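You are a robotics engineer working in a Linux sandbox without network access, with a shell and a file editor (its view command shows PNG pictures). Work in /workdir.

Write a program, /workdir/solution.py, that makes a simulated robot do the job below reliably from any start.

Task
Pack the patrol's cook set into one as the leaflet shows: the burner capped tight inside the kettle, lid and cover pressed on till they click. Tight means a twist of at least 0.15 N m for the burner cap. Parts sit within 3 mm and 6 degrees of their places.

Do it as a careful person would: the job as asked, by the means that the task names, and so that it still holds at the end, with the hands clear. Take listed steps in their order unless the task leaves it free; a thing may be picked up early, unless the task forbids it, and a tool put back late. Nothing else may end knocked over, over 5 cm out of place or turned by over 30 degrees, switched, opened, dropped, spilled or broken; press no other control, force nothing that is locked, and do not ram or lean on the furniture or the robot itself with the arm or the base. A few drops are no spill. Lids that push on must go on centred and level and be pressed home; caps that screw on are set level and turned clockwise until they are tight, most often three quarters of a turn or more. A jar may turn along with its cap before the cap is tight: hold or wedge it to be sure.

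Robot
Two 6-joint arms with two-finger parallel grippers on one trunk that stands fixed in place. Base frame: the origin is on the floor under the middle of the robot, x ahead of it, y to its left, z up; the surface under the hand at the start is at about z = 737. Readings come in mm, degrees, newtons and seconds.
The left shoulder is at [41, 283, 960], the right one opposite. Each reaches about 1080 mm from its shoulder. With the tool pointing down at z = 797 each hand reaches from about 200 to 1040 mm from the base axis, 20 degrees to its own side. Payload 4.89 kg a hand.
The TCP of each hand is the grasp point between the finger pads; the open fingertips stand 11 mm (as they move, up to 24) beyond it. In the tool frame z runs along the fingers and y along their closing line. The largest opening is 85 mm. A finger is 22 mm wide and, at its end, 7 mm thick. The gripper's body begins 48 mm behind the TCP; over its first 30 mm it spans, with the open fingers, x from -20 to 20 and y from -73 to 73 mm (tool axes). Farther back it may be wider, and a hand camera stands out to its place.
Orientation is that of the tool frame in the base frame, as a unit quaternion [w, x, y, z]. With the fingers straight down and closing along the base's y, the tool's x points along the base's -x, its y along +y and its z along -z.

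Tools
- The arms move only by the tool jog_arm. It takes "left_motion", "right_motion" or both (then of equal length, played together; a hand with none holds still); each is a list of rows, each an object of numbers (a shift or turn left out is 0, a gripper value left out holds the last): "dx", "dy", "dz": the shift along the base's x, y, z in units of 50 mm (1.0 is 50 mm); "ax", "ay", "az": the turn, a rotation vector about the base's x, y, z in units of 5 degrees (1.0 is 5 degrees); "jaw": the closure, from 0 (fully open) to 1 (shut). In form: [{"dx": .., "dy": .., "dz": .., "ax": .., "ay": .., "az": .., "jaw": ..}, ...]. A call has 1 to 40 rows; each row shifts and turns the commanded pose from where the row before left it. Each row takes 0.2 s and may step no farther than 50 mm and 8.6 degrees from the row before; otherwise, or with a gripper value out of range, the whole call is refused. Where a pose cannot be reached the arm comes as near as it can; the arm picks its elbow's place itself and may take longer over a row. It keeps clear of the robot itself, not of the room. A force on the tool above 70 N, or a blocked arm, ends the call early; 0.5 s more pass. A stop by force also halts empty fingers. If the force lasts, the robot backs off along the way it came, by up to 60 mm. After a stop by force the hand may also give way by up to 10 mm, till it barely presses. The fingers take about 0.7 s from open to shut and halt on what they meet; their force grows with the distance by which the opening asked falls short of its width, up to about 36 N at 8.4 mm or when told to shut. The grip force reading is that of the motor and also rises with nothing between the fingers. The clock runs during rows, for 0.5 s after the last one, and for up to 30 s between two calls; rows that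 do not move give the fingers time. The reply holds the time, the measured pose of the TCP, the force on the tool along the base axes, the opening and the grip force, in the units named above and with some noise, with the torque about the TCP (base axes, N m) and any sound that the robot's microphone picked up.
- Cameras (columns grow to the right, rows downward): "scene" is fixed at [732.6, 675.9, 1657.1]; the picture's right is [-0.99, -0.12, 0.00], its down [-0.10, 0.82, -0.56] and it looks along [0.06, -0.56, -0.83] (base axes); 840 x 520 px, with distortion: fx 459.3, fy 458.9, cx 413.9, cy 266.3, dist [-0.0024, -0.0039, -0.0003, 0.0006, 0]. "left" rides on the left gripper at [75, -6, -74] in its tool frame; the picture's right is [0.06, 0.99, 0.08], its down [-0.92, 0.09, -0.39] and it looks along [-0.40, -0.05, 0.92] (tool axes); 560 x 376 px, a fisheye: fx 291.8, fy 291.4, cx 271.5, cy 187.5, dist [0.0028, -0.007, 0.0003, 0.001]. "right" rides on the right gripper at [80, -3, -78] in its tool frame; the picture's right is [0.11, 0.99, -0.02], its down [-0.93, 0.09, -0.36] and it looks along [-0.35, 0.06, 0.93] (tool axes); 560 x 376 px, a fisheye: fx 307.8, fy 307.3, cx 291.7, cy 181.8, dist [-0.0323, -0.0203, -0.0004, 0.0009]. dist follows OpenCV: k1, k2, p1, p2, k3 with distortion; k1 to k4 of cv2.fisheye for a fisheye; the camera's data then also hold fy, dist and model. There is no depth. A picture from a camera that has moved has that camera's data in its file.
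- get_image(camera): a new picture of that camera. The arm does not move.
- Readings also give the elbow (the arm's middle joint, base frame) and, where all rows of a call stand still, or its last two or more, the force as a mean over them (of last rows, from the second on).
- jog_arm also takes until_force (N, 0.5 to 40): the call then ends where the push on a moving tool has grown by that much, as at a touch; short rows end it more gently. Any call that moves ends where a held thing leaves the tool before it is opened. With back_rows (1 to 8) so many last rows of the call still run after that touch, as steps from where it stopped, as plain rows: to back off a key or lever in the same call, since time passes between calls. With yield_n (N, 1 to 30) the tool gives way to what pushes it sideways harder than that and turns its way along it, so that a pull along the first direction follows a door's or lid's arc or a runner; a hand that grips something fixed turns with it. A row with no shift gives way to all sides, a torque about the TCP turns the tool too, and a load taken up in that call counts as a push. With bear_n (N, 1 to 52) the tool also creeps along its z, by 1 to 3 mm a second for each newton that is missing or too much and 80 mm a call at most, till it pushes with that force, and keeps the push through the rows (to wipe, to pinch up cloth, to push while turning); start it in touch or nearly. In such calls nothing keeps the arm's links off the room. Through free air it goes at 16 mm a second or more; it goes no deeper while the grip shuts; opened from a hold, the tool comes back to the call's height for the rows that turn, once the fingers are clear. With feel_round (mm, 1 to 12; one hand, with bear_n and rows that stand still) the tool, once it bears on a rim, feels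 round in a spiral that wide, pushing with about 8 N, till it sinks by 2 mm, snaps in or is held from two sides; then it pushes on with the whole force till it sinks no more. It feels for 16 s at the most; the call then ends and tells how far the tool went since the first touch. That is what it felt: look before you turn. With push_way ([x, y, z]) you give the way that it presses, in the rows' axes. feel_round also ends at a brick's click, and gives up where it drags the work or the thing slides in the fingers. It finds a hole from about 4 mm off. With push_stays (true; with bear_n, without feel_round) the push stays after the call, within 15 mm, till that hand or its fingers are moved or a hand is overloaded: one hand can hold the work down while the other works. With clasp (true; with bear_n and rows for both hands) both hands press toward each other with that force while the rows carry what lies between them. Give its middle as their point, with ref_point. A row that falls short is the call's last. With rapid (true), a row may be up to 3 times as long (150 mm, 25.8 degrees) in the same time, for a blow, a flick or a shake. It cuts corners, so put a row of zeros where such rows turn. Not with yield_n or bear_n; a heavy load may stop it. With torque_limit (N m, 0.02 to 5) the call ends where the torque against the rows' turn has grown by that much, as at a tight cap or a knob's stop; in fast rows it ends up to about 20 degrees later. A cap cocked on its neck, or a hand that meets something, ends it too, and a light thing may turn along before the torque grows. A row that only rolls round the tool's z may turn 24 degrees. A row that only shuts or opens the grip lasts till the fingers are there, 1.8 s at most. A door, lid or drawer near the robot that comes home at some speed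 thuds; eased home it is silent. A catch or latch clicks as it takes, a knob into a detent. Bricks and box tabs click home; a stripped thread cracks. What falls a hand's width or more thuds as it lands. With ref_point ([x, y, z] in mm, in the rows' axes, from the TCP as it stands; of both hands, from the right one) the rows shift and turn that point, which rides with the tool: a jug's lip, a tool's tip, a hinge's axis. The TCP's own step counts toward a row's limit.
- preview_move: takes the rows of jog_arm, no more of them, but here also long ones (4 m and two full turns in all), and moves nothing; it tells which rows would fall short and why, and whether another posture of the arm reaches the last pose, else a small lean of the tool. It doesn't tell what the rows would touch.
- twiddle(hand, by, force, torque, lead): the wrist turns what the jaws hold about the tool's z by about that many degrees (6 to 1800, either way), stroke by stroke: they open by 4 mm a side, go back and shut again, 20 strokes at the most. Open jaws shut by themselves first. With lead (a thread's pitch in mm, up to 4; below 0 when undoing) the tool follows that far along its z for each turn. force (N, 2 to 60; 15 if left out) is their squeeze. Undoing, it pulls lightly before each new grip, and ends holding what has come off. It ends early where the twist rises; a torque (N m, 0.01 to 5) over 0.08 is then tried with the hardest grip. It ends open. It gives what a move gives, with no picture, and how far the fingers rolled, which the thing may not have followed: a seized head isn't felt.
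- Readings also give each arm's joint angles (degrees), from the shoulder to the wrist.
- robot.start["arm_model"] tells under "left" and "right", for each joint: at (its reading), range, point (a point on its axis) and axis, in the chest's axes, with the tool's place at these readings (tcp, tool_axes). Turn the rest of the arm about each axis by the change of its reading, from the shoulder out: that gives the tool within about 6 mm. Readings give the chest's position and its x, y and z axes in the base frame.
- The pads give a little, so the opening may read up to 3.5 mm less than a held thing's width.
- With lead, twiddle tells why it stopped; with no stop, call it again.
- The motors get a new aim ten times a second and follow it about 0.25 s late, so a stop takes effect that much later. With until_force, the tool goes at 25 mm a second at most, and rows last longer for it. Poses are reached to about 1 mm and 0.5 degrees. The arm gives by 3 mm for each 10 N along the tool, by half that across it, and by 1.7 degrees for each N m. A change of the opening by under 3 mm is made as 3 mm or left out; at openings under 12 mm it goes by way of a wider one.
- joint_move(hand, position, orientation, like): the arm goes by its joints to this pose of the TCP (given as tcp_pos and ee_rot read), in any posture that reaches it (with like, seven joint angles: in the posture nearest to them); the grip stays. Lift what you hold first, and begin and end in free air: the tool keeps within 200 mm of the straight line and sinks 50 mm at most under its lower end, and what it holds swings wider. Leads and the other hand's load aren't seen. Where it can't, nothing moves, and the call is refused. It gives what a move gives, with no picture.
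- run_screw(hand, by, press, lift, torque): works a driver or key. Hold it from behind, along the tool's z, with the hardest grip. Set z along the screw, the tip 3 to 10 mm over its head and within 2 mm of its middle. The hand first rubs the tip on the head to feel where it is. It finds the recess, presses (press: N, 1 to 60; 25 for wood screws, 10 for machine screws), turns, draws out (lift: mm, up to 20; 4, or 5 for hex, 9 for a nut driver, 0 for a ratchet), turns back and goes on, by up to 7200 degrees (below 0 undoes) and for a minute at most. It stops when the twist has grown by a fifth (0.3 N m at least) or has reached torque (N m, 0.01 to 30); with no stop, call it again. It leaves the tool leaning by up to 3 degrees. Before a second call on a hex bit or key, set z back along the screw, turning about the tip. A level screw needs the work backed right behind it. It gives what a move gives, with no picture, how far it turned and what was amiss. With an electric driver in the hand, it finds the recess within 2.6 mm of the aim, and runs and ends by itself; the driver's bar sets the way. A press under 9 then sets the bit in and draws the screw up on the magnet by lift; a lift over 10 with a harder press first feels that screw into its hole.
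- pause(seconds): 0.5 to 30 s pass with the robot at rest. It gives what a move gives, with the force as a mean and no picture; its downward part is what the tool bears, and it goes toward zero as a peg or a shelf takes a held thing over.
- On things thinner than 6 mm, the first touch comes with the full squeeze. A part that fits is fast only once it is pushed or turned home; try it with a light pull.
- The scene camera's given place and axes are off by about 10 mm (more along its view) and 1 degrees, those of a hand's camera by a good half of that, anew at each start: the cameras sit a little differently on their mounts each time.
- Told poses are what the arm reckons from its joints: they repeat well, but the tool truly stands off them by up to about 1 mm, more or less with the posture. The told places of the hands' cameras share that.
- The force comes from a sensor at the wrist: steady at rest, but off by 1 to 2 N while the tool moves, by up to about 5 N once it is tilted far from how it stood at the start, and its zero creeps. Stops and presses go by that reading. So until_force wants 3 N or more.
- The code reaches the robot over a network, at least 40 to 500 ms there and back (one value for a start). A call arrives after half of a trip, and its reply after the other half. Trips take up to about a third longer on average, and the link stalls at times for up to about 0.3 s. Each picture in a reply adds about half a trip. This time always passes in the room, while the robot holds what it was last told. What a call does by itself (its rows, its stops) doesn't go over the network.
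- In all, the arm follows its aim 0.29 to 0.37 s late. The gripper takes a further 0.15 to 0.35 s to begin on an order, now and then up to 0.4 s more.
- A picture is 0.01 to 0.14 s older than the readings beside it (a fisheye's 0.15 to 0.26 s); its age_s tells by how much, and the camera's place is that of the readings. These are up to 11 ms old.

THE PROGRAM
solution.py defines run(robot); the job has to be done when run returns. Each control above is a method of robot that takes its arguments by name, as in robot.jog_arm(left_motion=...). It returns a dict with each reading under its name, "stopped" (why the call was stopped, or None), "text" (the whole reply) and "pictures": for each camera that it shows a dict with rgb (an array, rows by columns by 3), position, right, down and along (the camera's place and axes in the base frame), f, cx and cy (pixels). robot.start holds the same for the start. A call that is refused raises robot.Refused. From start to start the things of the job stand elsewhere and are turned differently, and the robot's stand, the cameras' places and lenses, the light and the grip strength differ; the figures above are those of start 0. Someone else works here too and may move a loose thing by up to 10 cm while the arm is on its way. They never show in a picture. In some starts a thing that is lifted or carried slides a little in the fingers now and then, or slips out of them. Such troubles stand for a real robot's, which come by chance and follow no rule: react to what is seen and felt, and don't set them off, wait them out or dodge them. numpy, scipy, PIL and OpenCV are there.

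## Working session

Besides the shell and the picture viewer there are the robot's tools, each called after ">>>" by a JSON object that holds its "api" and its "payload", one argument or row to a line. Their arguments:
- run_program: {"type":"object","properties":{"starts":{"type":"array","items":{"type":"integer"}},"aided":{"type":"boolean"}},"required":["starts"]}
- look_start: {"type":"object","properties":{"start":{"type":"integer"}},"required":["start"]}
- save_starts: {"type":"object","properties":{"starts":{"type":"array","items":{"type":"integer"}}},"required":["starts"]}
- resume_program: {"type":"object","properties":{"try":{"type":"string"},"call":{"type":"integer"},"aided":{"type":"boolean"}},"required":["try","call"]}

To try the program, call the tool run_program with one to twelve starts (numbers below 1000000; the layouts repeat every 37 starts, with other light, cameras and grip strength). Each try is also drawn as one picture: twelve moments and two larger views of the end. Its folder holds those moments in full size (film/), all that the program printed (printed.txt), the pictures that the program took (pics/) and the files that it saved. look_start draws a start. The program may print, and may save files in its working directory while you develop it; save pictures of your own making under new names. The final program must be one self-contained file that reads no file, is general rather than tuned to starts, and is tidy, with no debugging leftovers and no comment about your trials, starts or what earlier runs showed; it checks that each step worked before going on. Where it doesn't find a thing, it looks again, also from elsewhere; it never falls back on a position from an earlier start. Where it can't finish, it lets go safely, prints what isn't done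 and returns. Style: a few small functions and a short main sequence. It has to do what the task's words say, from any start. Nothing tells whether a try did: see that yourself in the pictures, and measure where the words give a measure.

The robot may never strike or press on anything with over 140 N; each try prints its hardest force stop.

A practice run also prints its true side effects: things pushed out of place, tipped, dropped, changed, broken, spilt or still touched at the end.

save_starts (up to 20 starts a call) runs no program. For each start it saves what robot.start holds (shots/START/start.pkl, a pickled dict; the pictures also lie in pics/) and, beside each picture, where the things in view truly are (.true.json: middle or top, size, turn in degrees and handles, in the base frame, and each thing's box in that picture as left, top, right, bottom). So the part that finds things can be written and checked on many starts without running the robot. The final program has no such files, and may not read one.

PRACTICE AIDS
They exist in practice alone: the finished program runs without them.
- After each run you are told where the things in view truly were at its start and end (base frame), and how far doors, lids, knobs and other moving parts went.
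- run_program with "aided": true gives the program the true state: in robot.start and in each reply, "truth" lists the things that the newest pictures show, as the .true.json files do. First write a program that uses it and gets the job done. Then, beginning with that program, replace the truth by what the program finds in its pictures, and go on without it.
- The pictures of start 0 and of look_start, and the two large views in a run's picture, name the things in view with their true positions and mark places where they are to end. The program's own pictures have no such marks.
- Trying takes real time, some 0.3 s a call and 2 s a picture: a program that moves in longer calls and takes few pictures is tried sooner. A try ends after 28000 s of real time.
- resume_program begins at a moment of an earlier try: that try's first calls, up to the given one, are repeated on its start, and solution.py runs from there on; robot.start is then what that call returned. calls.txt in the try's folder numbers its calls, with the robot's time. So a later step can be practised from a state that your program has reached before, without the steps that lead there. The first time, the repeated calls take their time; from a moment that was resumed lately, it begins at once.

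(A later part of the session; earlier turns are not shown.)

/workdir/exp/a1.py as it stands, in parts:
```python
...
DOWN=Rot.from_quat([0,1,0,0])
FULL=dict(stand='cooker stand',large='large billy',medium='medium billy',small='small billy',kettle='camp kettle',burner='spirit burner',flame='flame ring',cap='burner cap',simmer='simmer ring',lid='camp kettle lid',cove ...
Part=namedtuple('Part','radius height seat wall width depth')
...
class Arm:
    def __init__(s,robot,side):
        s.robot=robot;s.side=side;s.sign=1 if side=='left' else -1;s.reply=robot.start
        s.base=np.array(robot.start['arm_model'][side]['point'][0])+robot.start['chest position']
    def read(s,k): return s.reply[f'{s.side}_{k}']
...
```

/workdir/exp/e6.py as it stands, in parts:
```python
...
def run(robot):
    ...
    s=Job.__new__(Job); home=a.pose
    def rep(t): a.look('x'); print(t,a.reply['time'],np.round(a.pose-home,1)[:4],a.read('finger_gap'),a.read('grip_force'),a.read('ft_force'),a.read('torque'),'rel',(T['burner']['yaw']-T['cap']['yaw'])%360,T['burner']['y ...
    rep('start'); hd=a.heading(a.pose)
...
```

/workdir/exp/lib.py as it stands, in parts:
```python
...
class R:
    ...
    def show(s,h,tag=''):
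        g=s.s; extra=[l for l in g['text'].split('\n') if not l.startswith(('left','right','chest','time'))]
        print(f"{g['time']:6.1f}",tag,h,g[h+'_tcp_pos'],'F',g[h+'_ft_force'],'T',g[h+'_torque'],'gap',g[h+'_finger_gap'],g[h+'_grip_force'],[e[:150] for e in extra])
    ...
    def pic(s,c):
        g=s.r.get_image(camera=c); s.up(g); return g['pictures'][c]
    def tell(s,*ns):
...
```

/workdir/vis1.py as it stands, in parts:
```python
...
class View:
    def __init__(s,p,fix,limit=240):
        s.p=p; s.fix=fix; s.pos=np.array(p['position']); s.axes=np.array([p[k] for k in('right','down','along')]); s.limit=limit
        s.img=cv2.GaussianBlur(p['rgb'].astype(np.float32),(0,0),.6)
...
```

```bash
cd /workdir && cat > main.py <<'EOF'
"""Packs the cook set: nests the pots, caps the burner in the kettle, presses lid and cover on.

Every part is round, so the hand cameras find it by its circular edges.
Units are mm, degrees and newtons. A pose is [x, y, z, yaw, pitch, roll] of the TCP;
with all angles zero the fingers point straight down and the camera is on the robot's side.
"""
from collections import namedtuple
from dataclasses import dataclass

import cv2
import numpy as np
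from scipy.signal import fftconvolve
from scipy.spatial import ConvexHull
from scipy.spatial.transform import Rotation

DOWN = Rotation.from_quat([0, 1, 0, 0])
UP = np.array([0, 0, 1, 0, 0, 0.])
REACH = 804       # longest usable stretch from shoulder to wrist
SEEN = .3         # match score from which a part counts as found
CENTRED = 1.3     # a part farther than this from its place is set again
TIGHT = .21       # twist, N m, that the cap has to withstand
GREEN, BRASS, GREY, ANY = (-1.25, 1, 0), (0, 1, -1.3), (0, -1, 1.25), (0, 0, 0)


class Trouble(Exception):
    """A step did not turn out as it should."""


@dataclass(eq=False)
class Part:
    name: str
    host: str        # the part that it is centred on
    radius: float
    height: float
    seat: float      # height of its foot over the table when it is set in its place
    wall: float      # radius of the wall to pinch; 0 for a grip across the middle
    width: float     # its thickness between the fingers
    depth: float     # how far the fingertips reach below its top to pack it ...
    deep: float      # ... and to move it about on the table
    tint: tuple      # weights of red, green and blue whose sum its colour makes positive
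    rings: list      # edges as (radius, height, 1 if brighter outside, -1 if darker, else 0)
    foot: np.ndarray = None   # where the middle of its underside was last seen

    def resize(self, factor):
        for size in ('radius', 'height', 'seat', 'wall', 'width', 'depth', 'deep'):
            setattr(self, size, getattr(self, size) * factor)
        self.rings = [(r * factor, h * factor, sign) for r, h, sign in self.rings]

    @property
    def rims(self):
        """The edges that neither its wall nor its contents can hide."""
        return [ring for ring in self.rings if ring[1] > 8]


def cook_set():
    """The parts at their nominal size, in the leaflet's order."""
    return [
        Part('stand', '', 82.8, 48, 0, 80.8, 3, 16, 16, GREEN,
             [(82.6, 47.2, 0), (80.8, 48.1, 1), (79, 5.6, -1)]),
        Part('large billy', 'stand', 77, 51.9, 3.85, 75.3, 3, 6.5, 16, GREY,
             [(77, 52, -1), (75.2, 51.1, 1), (73.1, 5.3, -1)]),
        Part('medium billy', 'stand', 71.3, 55.9, 7.7, 69.4, 3, 6.5, 16, GREY,
             [(71.2, 56, -1), (69.5, 55, 1), (67.3, 5.3, -1)]),
        Part('small billy', 'stand', 65.5, 59.6, 11.55, 63.6, 3, 6.5, 16, GREY,
             [(65.4, 59.6, -1), (63.7, 58.6, 1), (61.5, 5.3, -1)]),
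        Part('kettle', 'small billy', 59.7, 59.6, 15.4, 45.2, 3, 8, 9, GREY,
             [(44.6, 60.6, 1), (47, 60.8, -1), (25.9, 5.2, -1)]),
        Part('burner', 'kettle', 24, 25, 19.25, 0, 41, 7, 7.5, BRASS,
             [(18.1, 25.9, 1), (19.8, 26.4, -1), (24.1, 18.8, 0)]),
        Part('flame ring', 'burner', 16.4, 17.4, 34.7, 0, 31.2, 6.5, 13, ANY,
             [(10.3, 18.5, 1), (15.7, 18.4, -1)]),
        Part('cap', 'burner', 24, 19.6, 39.9, 0, 47.7, 8, 15, GREY,
             [(22.5, 20.3, -1), (23.9, 19, 1)]),
        Part('simmer ring', 'cap', 28, 13.5, 45.5, 0, 56, 7, 10, ANY,
             [(11.3, 14.6, 1), (27.2, 14.4, 0)]),
        Part('lid', 'kettle', 47.6, 22.1, 70.5, 0, 20.6, 11, 11, GREY,
             [(47.8, 9.2, 0), (10.6, 21.7, 1)]),
        Part('cover', 'stand', 86.4, 74.6, 43.5, 0, 30.5, 19, 19, GREEN,
             [(81.3, 53.5, 0), (14.9, 75, 0)]),
    ]


# ---------------------------------------------------------------- geometry

def unit(angle):
    return np.array([np.cos(np.radians(angle)), np.sin(np.radians(angle))])


def apart(a, b):
    """Horizontal distance."""
    return np.linalg.norm(a[..., :2] - b[..., :2], axis=-1)


def grid_between(low, high, step):
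    return np.moveaxis(np.mgrid[low[0]:high[0]:step, low[1]:high[1]:step], 0, -1)


def attitude(pose):
    return Rotation.from_euler('ZYX', pose[-3:], degrees=True) * DOWN


def angles(rotation, near_yaw):
    yaw, pitch, roll = (rotation * DOWN.inv()).as_euler('ZYX', degrees=True)
    return near_yaw + (yaw - near_yaw + 180) % 360 - 180, pitch, roll


def outline(rings):
    """Points round each ring, from the middle of the part's foot."""
    circle = unit(np.arange(0, 360, 6)).T
    return np.array([np.c_[r * circle, np.full(len(circle), h)] for r, h, _ in rings])


def fingertip(gap):
    """How far the fingertips stand beyond the TCP at this opening."""
    return np.interp(gap, [0, 26, 40, 51, 65, 75, 85], [23.5, 23.3, 21.9, 20, 17, 14.3, 10.8])


# ---------------------------------------------------------------- seeing

class View:
    """A picture of a hand's fisheye camera; `error` is the turn and shift of its mount."""

    def __init__(self, picture, error):
        self.picture, self.error = picture, error
        self.position = np.array(picture['position'])
        self.axes = np.array([picture[axis] for axis in ('right', 'down', 'along')])
        self.centre = np.array([picture['cx'], picture['cy']])
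        self.image = cv2.GaussianBlur(np.float32(picture['rgb']), (0, 0), .6)

    def project(self, points, error=None):
        error = self.error if error is None else error
        axes = Rotation.from_rotvec(error[:3], degrees=True).as_matrix() @ self.axes
        rays = (points - self.position) @ axes.T + error[3:]
        across = np.hypot(rays[..., :1], rays[..., 1:2]) + 1e-9
        theta = np.arctan2(across, rays[..., 2:])
        theta *= np.polyval([*self.picture['dist'][::-1], 1], np.minimum(theta, 1.2) ** 2)
        return rays[..., :2] * theta / across * [self.picture['f'], self.picture['fy']] + self.centre

    def shows(self, pixels):
        inside = ((pixels > 2) & (pixels < np.array(self.image.shape[1::-1]) - 3)).all(-1)
        return inside & (apart(pixels, self.centre) < .95 * self.picture['f'])

    def sample(self, pixels):
        return cv2.remap(self.image, np.float32(pixels), None, cv2.INTER_CUBIC,
                         borderMode=cv2.BORDER_REPLICATE)

    def from_above(self, grid, z):
        """Colours, edges (complex, of length below 1) and coverage of a level plane."""
        pixels = self.project(np.dstack([grid, np.full(grid.shape[:2], z)]))
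        covered = self.shows(pixels) & (apart(grid, self.position) < 330 + .5 * (self.position[2] - z))
        colours = cv2.GaussianBlur(self.sample(pixels), (0, 0), .7)
        slope = np.gradient(colours, axis=0) + 1j * np.gradient(colours, axis=1)
        return colours, slope * (covered / np.sqrt((abs(slope) ** 2).sum(2) + 25))[..., None], covered

    def edges_near(self, pixels, normals, signs, blur):
        """For each pixel, the distance along its normal to an edge, and that edge's clearness."""
        steps = np.linspace(-2.5, 2.5, int(10 * blur) | 1) * blur
        lines = pixels[:, None] + normals[:, None] * steps[:, None]
        beside = normals[:, None, ::-1] * [1, -1]
        slope = np.gradient(np.mean([self.sample(lines + k * beside) for k in (-1, 0, 1)], 0), steps, axis=1)
        energy = (slope ** 2).sum(2) * (slope.sum(2) * signs[:, None] >= 0) * np.exp(-.5 * (steps / blur) ** 2)
        return energy ** 2 @ steps / ((energy ** 2).sum(1) + 1e-9), energy.max(1) / (energy.max(1) + 30)


def match(views, part, rings, grid, z, slack=1):
    """How well, from 0 to 1, the views show the part standing at height z at each grid point."""
    step = grid[1, 0, 0] - grid[0, 0, 0]
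    total = coverage = 0
    for view in views:
        score = 0
        for radius, height, sign in rings:
            colours, edges, covered = view.from_above(grid, z + height)
            span = np.arange(-int(radius / step) - 3, int(radius / step) + 4)
            offsets = span[:, None] + 1j * span
            circle = np.exp(-(abs(offsets) - radius / step) ** 2 / .7)
            circle /= circle.sum() * len(rings)
            outward = -np.exp(-1j * np.angle(offsets))
            round_edge = fftconvolve((edges ** 2).sum(2), circle * outward ** 2, 'same').real
            if sign:
                round_edge = .5 * round_edge + .29 * sign * fftconvolve(edges.sum(2), circle * outward, 'same').real
            in_view = fftconvolve(covered, circle, 'same')
            tint = cv2.blur(colours @ part.tint / (colours.mean(2) + 20), (int(part.radius / step),) * 2)
            score = score + round_edge + 3 * in_view * np.minimum(tint, 0)
            coverage = coverage + in_view
        total = total + cv2.dilate(score, np.ones((slack, slack)))
    return total / np.maximum(coverage + .2, 1)


def fit(views, rings, pixels_of, guess, spread, blurs):
    """Adjusts the parameters of pixels_of(view, parameters) till the rings lie on edges."""
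    signs, spread = np.array(rings)[:, 2:], np.array(spread)
    change = np.zeros(len(guess))
    for blur in blurs:
        normal_matrix, pull = np.eye(len(guess)) * blur ** 2, -change * blur ** 2
        for view in views:
            now = guess + spread * change
            pixels = pixels_of(view, now)
            shown = view.shows(pixels)
            if not shown.any():
                continue
            normals = (np.roll(pixels, -1, 1) - np.roll(pixels, 1, 1))[shown][:, ::-1] * [-1, 1]
            normals /= np.linalg.norm(normals, axis=1, keepdims=True)
            misses, clearness = view.edges_near(pixels[shown], normals, (signs * shown)[shown], blur)
            slopes = np.array([((pixels_of(view, now + nudge) - pixels)[shown] * normals).sum(1) * 1e3
                               for nudge in np.diag(spread) * 1e-3])
            weighted = slopes * clearness / (1 + (2 * misses / blur) ** 2)
            normal_matrix += weighted @ slopes.T
            pull += weighted @ misses
        change += np.linalg.solve(normal_matrix, pull)
    return guess + spread * change


def locate(view, part, rings, span):
    """The part's foot, sought within span of its last place, and how well the view shows it."""
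    border = span + part.radius + 5
    grid = grid_between(part.foot - border, part.foot + border, 1.)
    score = np.where(apart(grid, part.foot) < span, match([view], part, rings, grid, part.foot[2]), -1)
    guess = np.r_[grid.reshape(-1, 2)[score.argmax()], part.foot[2]]
    foot = fit([view], rings, lambda _, foot: view.project(outline(rings) + foot),
               guess, [5, 5, 1], (2, 1.5, 1.5, 1, 1, 1))
    return foot, score.max()


# ---------------------------------------------------------------- moving

class Arm:
    def __init__(self, robot, side):
        self.robot, self.side, self.reply = robot, side, robot.start
        self.sign = 1 if side == 'left' else -1
        self.base = np.add(robot.start['arm_model'][side]['point'][0], robot.start['chest position'])
        self.camera_error = np.zeros(6)
        self.heard = ''

    def read(self, name):
        return self.reply[f'{self.side}_{name}']

    @property
    def pose(self):
        position = np.array(self.read('tcp_pos'))
        rotation = Rotation.from_quat(np.roll(self.read('ee_rot'), -1))
        return np.r_[position, angles(rotation, self.heading(position))]

    def heading(self, point):
        """Direction of the arm's plane with the hand over this point: the middle of its yaws."""
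        x, y = point[:2] - self.base[:2]
        return np.degrees(np.arctan2(y, x) + self.sign * np.arcsin(133 / np.hypot(x, y)))

    def stretch(self, pose):
        """Distance from the shoulder to the first wrist joint in this pose."""
        along = attitude(pose).apply([0, 0, 1])
        wrist = pose[:3] - 242 * along
        normal = np.r_[unit(self.heading(wrist) + 90), 0]
        link = np.cross(along, normal)
        span = wrist - 100 * link / np.linalg.norm(link) - self.base
        return np.linalg.norm(span - normal * (span @ normal))

    def within_reach(self, pose):
        pose = np.array(pose, float)
        while self.stretch(pose) > REACH + 3:
            pose[:2] -= 2 * unit(self.heading(pose))
        return pose

    def jog(self, rows, **limits):
        """Plays the rows; returns why they were stopped, if they were."""
        for first in range(0, len(rows), 40):
            self.reply = self.robot.jog_arm(**{f'{self.side}_motion': rows[first:first + 40]}, **limits)
            self.heard += str(self.reply.get('heard') or '')
            if self.reply['stopped']:
                return self.reply['stopped']

    def rows_through(self, poses, step):
        way = [self.pose]
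        for start, end in zip([way[0], *poses], poses):
            count = int(max(np.linalg.norm((end - start)[:3]) / step, abs(end - start)[3:].sum() / 8)) + 1
            way += [self.within_reach(pose) for pose in np.linspace(start, end, count + 1)[1:]]
        moves = [np.r_[(b - a)[:3] / 50, (attitude(b) * attitude(a).inv()).as_rotvec(degrees=True) / 5]
                 for a, b in zip(way, way[1:])]
        return [dict(zip(('dx', 'dy', 'dz', 'ax', 'ay', 'az'), move.tolist())) for move in moves]

    def move(self, *poses, step=40, gap=None):
        """Goes through the poses and comes to rest, setting the opening on the way."""
        rows = self.rows_through(poses, step) + [{'dx': 0}] * 2
        if gap is not None:
            rows[0]['jaw'] = float(1 - gap / 85)
        if stopped := self.jog(rows):
            raise Trouble(stopped)

    def travel(self, pose, height, **options):
        """Goes to the pose, crossing over at this height at least."""
        here = self.pose
        self.move(here + UP * max(height - here[2], 0), pose + UP * max(height - pose[2], 0), pose, **options)

    def settle(self, pose):
        for _ in range(3):
            if np.linalg.norm(self.pose - pose) > .5:
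                self.move(pose, step=10)
        if np.linalg.norm(self.pose - pose) > 3:
            raise Trouble('the hand did not get to its place')

    def feel(self, pose, step=2.5):
        """Goes slowly toward the pose till it touches; returns the height that was left."""
        self.jog(self.rows_through([pose], step), until_force=3.5)
        return self.pose[2] - pose[2]

    def push(self, force):
        """Changes the downward push to this force, making up for the way the arm gives."""
        more = force - self.read('ft_force')[2]
        dx, dy, dz = (np.r_[.083 * unit(self.heading(self.pose)), .58] * -more / 50 / 4).tolist()
        self.jog([dict(dx=dx, dy=dy, dz=dz)] * 4 + [{'dx': 0}] * 2)

    def open_to(self, gap):
        self.jog([{'jaw': float(1 - min(gap, 85) / 85)}] + [{'dx': 0}] * 3)

    def look(self):
        return View(self.robot.get_image(camera=self.side)['pictures'][self.side], self.camera_error)


class Grasp(namedtuple('Grasp', 'arm part depth twist side lean')):
    """A way to hold a part: yaw from the arm's heading, side of the wall, outward lean."""

    def pose(self, foot, slide=np.zeros(5)):
        """The hand's pose with the part upright at foot, after a slide (shift, tilt) in the fingers."""
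        part, yaw = self.part, self.arm.heading(foot) + self.twist
        depth = self.depth - 5 * np.sin(np.radians(self.lean))
        pinched = foot + np.r_[self.side * part.wall * unit(yaw + 90), part.height - depth]
        pad = slide[:3] + [-6 * np.sign(self.lean), 0, fingertip(part.width)]
        rotation = attitude([yaw, self.lean, 0]) * Rotation.from_rotvec([*-slide[3:], 0], degrees=True)
        return np.r_[pinched - rotation.apply(pad), angles(rotation, yaw)]

    def reaches(self, foot):
        return self.arm.stretch(self.pose(foot)) < REACH

    def holds(self):
        return max(1.2, self.part.width - 4) < self.arm.read('finger_gap') < self.part.width + 4

    def seen_slide(self):
        """How the part lies in the fingers, by the hand's camera."""
        view, hand, part = self.arm.look(), self.arm.pose, self.part

        def pixels_of(_, slide):
            held = self.pose(part.foot, slide)
            turn = (attitude(held) * attitude(hand).inv()).as_matrix()
            return view.project((outline(part.rings) + part.foot - held[:3]) @ turn + hand[:3])

        tilt = part.radius / 20
        return fit([view], part.rings, pixels_of, np.zeros(5), [3, .5, 3, tilt, tilt],
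                   (8, 6, 4, 3, 2, 2, 1.5, 1.5, 1, 1))


# ---------------------------------------------------------------- the table and what stands on it

class Bench:
    """Knows where the parts are, and finds them again."""
    GRID = grid_between((330, -830), (1200, 830), 2.5)

    def __init__(self, robot):
        self.arms = [Arm(robot, 'left'), Arm(robot, 'right')]
        self.parts = {part.name: part for part in cook_set()}
        self.z = 740.     # a rough table height, till it is seen and felt
        self.area = None

    def standing(self, but=()):
        """Rows of x, y, radius and top of the parts whose places are known."""
        return np.array([[*part.foot[:2], part.radius, part.foot[2] + part.height] for part in self.parts.values()
                         if part.foot is not None and part not in but]).reshape(-1, 4)

    def room(self, points, but=()):
        """Distance from each point to the nearest part."""
        others = self.standing(but)
        return (apart(points[..., None, :], others) - others[:, 2]).min(-1, initial=1e3)

    def park(self, but=None):
        for arm in self.arms:
            aside = np.array([480, 640 * arm.sign, self.z + 300, 0, 0, 0])
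            if arm is not but and apart(arm.pose, aside) > 20:
                arm.travel(aside, self.z + 150, step=45)

    def go(self, arm, pose, gap=85):
        """Takes the empty hand to a pose, over the parts and with the other hand out of its way."""
        self.park(but=arm)
        arm.travel(pose, max(self.z + 105, self.standing()[:, 3].max(initial=0) + 35), gap=gap)

    def overviews(self, yaw=0):
        """Arms and high poses from which the whole table is seen."""
        return [(arm, np.array([x + 10 * arm.sign, y * arm.sign, self.z + 345, yaw * arm.sign, lean, 0]))
                for arm in self.arms
                for x, y, lean in ((560, 150, 0), (700, 120, 0), (860, 180, -15),
                                   (860, 480, -15), (660, 500, 0), (500, 450, 0))]

    def find(self, views, parts, slack=1):
        """Places the parts where the views show them best; returns those that they don't show."""
        scores = {part: match(views, part, part.rings, self.GRID, self.z, slack) for part in parts}
        while scores:
            room = self.room(self.GRID, but=scores)
            for part, score in scores.items():
                score[room < part.radius - 12] = 0
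            best = max(scores, key=lambda part: scores[part].max())
            if scores[best].max() < SEEN * .7:
                break
            best.foot = np.r_[self.GRID.reshape(-1, 2)[scores.pop(best).argmax()], self.z]
        return list(scores)

    def calibrate(self, views, parts, z_spread, blurs):
        """Fits the cameras' mounts, the table's height, the set's size and the parts' places."""
        rings = [ring for part in parts for ring in part.rims]
        owners = [index for index, part in enumerate(parts) for _ in part.rims]
        points, (left, right) = outline(rings), (arm.camera_error for arm in self.arms)

        def feet(values):
            return np.c_[values[14:].reshape(-1, 2), np.full(len(parts), values[12])]

        def pixels_of(view, values):
            return view.project(points * values[13] + feet(values)[owners, None],
                                values[:6] if view.error is left else values[6:12])

        guess = np.r_[left, right, self.z, 1, np.ravel([part.foot[:2] for part in parts])]
        spread = [1, 1, 1, 6, 6, 6] * 2 + [z_spread, .03] + [10, 10] * len(parts)
        values = fit(views, rings, pixels_of, guess, spread, blurs)
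        left[:], right[:], self.z = values[:6], values[6:12], values[12]
        for part, foot in zip(parts, feet(values)):
            part.foot = foot
        for part in self.parts.values():
            part.resize(values[13])

    def outline_area(self, views):
        """Marks what is surely table: the parts' spread, and from there up to the near edge."""
        _, edges, covered = zip(*(view.from_above(self.GRID, self.z) for view in views))
        lines = sum((edge ** 2).sum(2) for edge in edges) / (sum(covered) + 1)
        rims = np.vstack([outline([(r, 0, 0)])[0, :, :2] + [x, y] for x, y, r, _ in self.standing()])
        candidates = []
        for angle in np.arange(-40, 40, .25):
            ahead = (rims @ unit(angle)).min() + 10 - self.GRID @ unit(angle)
            votes, _ = np.histogram(ahead, 40, (0, 200), weights=(lines * np.exp(-2j * np.radians(angle))).real)
            candidates.append((votes.max(), angle, (rims @ unit(angle)).min() - max(5 * votes.argmax() - 35, 0)))
        _, angle, front = max(candidates)
        self.area = ConvexHull(np.vstack([rims, rims - np.outer(rims @ unit(angle) - front, unit(angle))])).equations

    def spots(self, radius):
        """Places where a thing of this radius stands wholly on the table."""
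        points = self.GRID[::3, ::3].reshape(-1, 2)
        return points[(points @ self.area[:, :2].T + self.area[:, 2]).max(1) < 2 - radius]

    def touch_table(self, arm):
        spots = self.spots(30)
        cost = np.maximum(60 - self.room(spots), 0) * 20 + abs(apart(spots, arm.base) - 700)
        for _ in range(3):
            spot = spots[cost.argmin()]
            pose = np.r_[spot, self.z + fingertip(0), arm.heading(spot), 0, 0]
            self.go(arm, pose + 90 * UP, gap=0)
            if arm.feel(pose + 18 * UP, step=5) < 3 and arm.feel(pose - 22 * UP, step=1.5) > 3:
                return arm.pose[2] - fingertip(0)
            cost[apart(spots, spot) < 120] = np.inf
        raise Trouble('the table top could not be felt')

    def views_around(self, arm):
        """Close views of a part from all sides, which show how the camera sits on the hand."""
        part = min(self.parts.values(), key=lambda part: abs(apart(part.foot, arm.base) - 600) - 2 * part.radius)
        for yaw in arm.heading(part.foot) + np.linspace(-150, 150, 5):
            self.go(arm, np.r_[part.foot[:2] + 25 * unit(yaw), self.z + 125, yaw, 0, 0])
            yield arm.look()

    def survey(self):
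        """Finds all parts. The billies differ by size alone, so the others give the scale first."""
        parts, views = list(self.parts.values()), []
        distinct = [self.parts[name] for name in ('stand', 'cover', 'lid', 'simmer ring', 'flame ring')]
        for yaw in (0, 40, -40):
            for arm, pose in self.overviews(yaw):
                self.go(arm, pose)
                views.append(arm.look())
            missing = self.find(views, distinct, slack=4)
            if len(missing) < 3:
                self.calibrate(views, [p for p in distinct if p not in missing], 10, (8, 8, 6, 6, 4, 4, 3, 2, 2))
                missing = self.find(views, parts)
            if not missing:
                break
        else:
            raise Trouble('not found: ' + ', '.join(part.name for part in missing))
        self.outline_area(views)
        heights = []
        for arm in self.arms[::-1]:
            heights.append(self.touch_table(arm))
            views += self.views_around(arm)
        self.z = np.mean(heights) if np.ptp(heights) < 3 else min(heights)
        self.calibrate(views, parts, .01, (10, 8, 6, 4, 3, 2, 2, 1.5, 1.5, 1, 1))

    def view_from_above(self, arm, part):
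        """A close view with the camera as nearly over the part as keeps all of it in the picture."""
        radius = self.parts['stand'].radius if part.wall and part.foot[2] > self.z else part.radius
        beyond = 77 - max(8, .62 * radius - 8)
        z = max(part.foot[2] + part.height + 45 + 1.1 * max(0, radius - 30), self.z + 105)
        poses = [np.r_[part.foot[:2] + beyond * unit(yaw), z, yaw, 0, 0]
                 for yaw in arm.heading(part.foot) + arm.sign * np.arange(0, 161, 20)]
        self.go(arm, min(poses, key=lambda pose: max(arm.stretch(pose), REACH)))
        return arm.look()

    def measure(self, view, part, span=110, least=SEEN):
        """Updates the part's place from a close view; tells whether it shows there."""
        filled = self.room(part.foot, but=[part]) < 0 and part.name != 'kettle'
        foot, score = locate(view, part, part.rims if filled else part.rings, span)
        if score > least:
            part.foot = np.r_[foot[:2], part.foot[2]]
        return score > least

    def search(self, part):
        """Looks over the table for a part that is not where it was, nearby first."""
        views = []
        for yaw in (0, 40):
            for arm, pose in sorted(self.overviews(yaw), key=lambda view: apart(view[1], part.foot)):
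                self.go(arm, pose)
                views.append(arm.look())
                if len(views) > 1 and not self.find(views, [part]):
                    arm = min(self.arms, key=lambda arm: apart(part.foot, arm.base))
                    if self.measure(self.view_from_above(arm, part), part):
                        return
        raise LookupError(f'the {part.name} does not stand upright anywhere on the table')


# ---------------------------------------------------------------- handling

def clearance(bench, grasp, foot):
    """Least distance of the open fingers, the gripper and its camera from the other parts."""
    half, tip = grasp.part.width / 2 + 8, fingertip(grasp.part.width)
    sections = [(0, 11, half + 7), (20, 12, half + 13), (38, 14, half + 17), (48, 19, half + 32),
                (62, 20, 72), (95, 38, 30)]
    hull = [[x * deep, y * wide, tip - up] for up, deep, wide in sections for x in (-1, 0, 1) for y in (-1, 1)]
    hull += [[x, y, -55] for x in (65, 100) for y in (-22, 22)]
    pose, others = grasp.pose(foot), bench.standing(but=[grasp.part])
    points = (attitude(pose).apply(hull) + pose[:3])[:, None]
    others = others[apart(others, foot) > 15]
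    return np.maximum(apart(points, others) - others[:, 2], points[..., 2] - others[:, 3]).min(initial=99)


def choose_grasp(bench, part, depth, twist):
    """The most upright grasp that a hand reaches, clear of the neighbours and near this twist."""
    lifted = np.r_[part.foot[:2], bench.z + 95]
    for lean in (0, 10, 18, 26, 34, 42):
        grasps = [Grasp(arm, part, part.deep if lean else depth, turn, side, lean)
                  for arm in bench.arms for turn in range(-160, 161, 10) for side in (-1, 1)
                  if not lean or abs(turn) > 120]
        gaps = {grasp: clearance(bench, grasp, part.foot) for grasp in grasps if grasp.reaches(lifted)}
        if max(gaps.values(), default=0) > 2:
            return max((grasp for grasp in gaps if gaps[grasp] > 2),
                       key=lambda grasp: 6 * min(gaps[grasp], 14) - .5 * abs(grasp.twist - twist)
                       - .3 * max(grasp.arm.stretch(grasp.pose(lifted)), 600))
    raise Trouble(f'no hand can get at the {part.name}')
EOF
```

```text
(no output)
```

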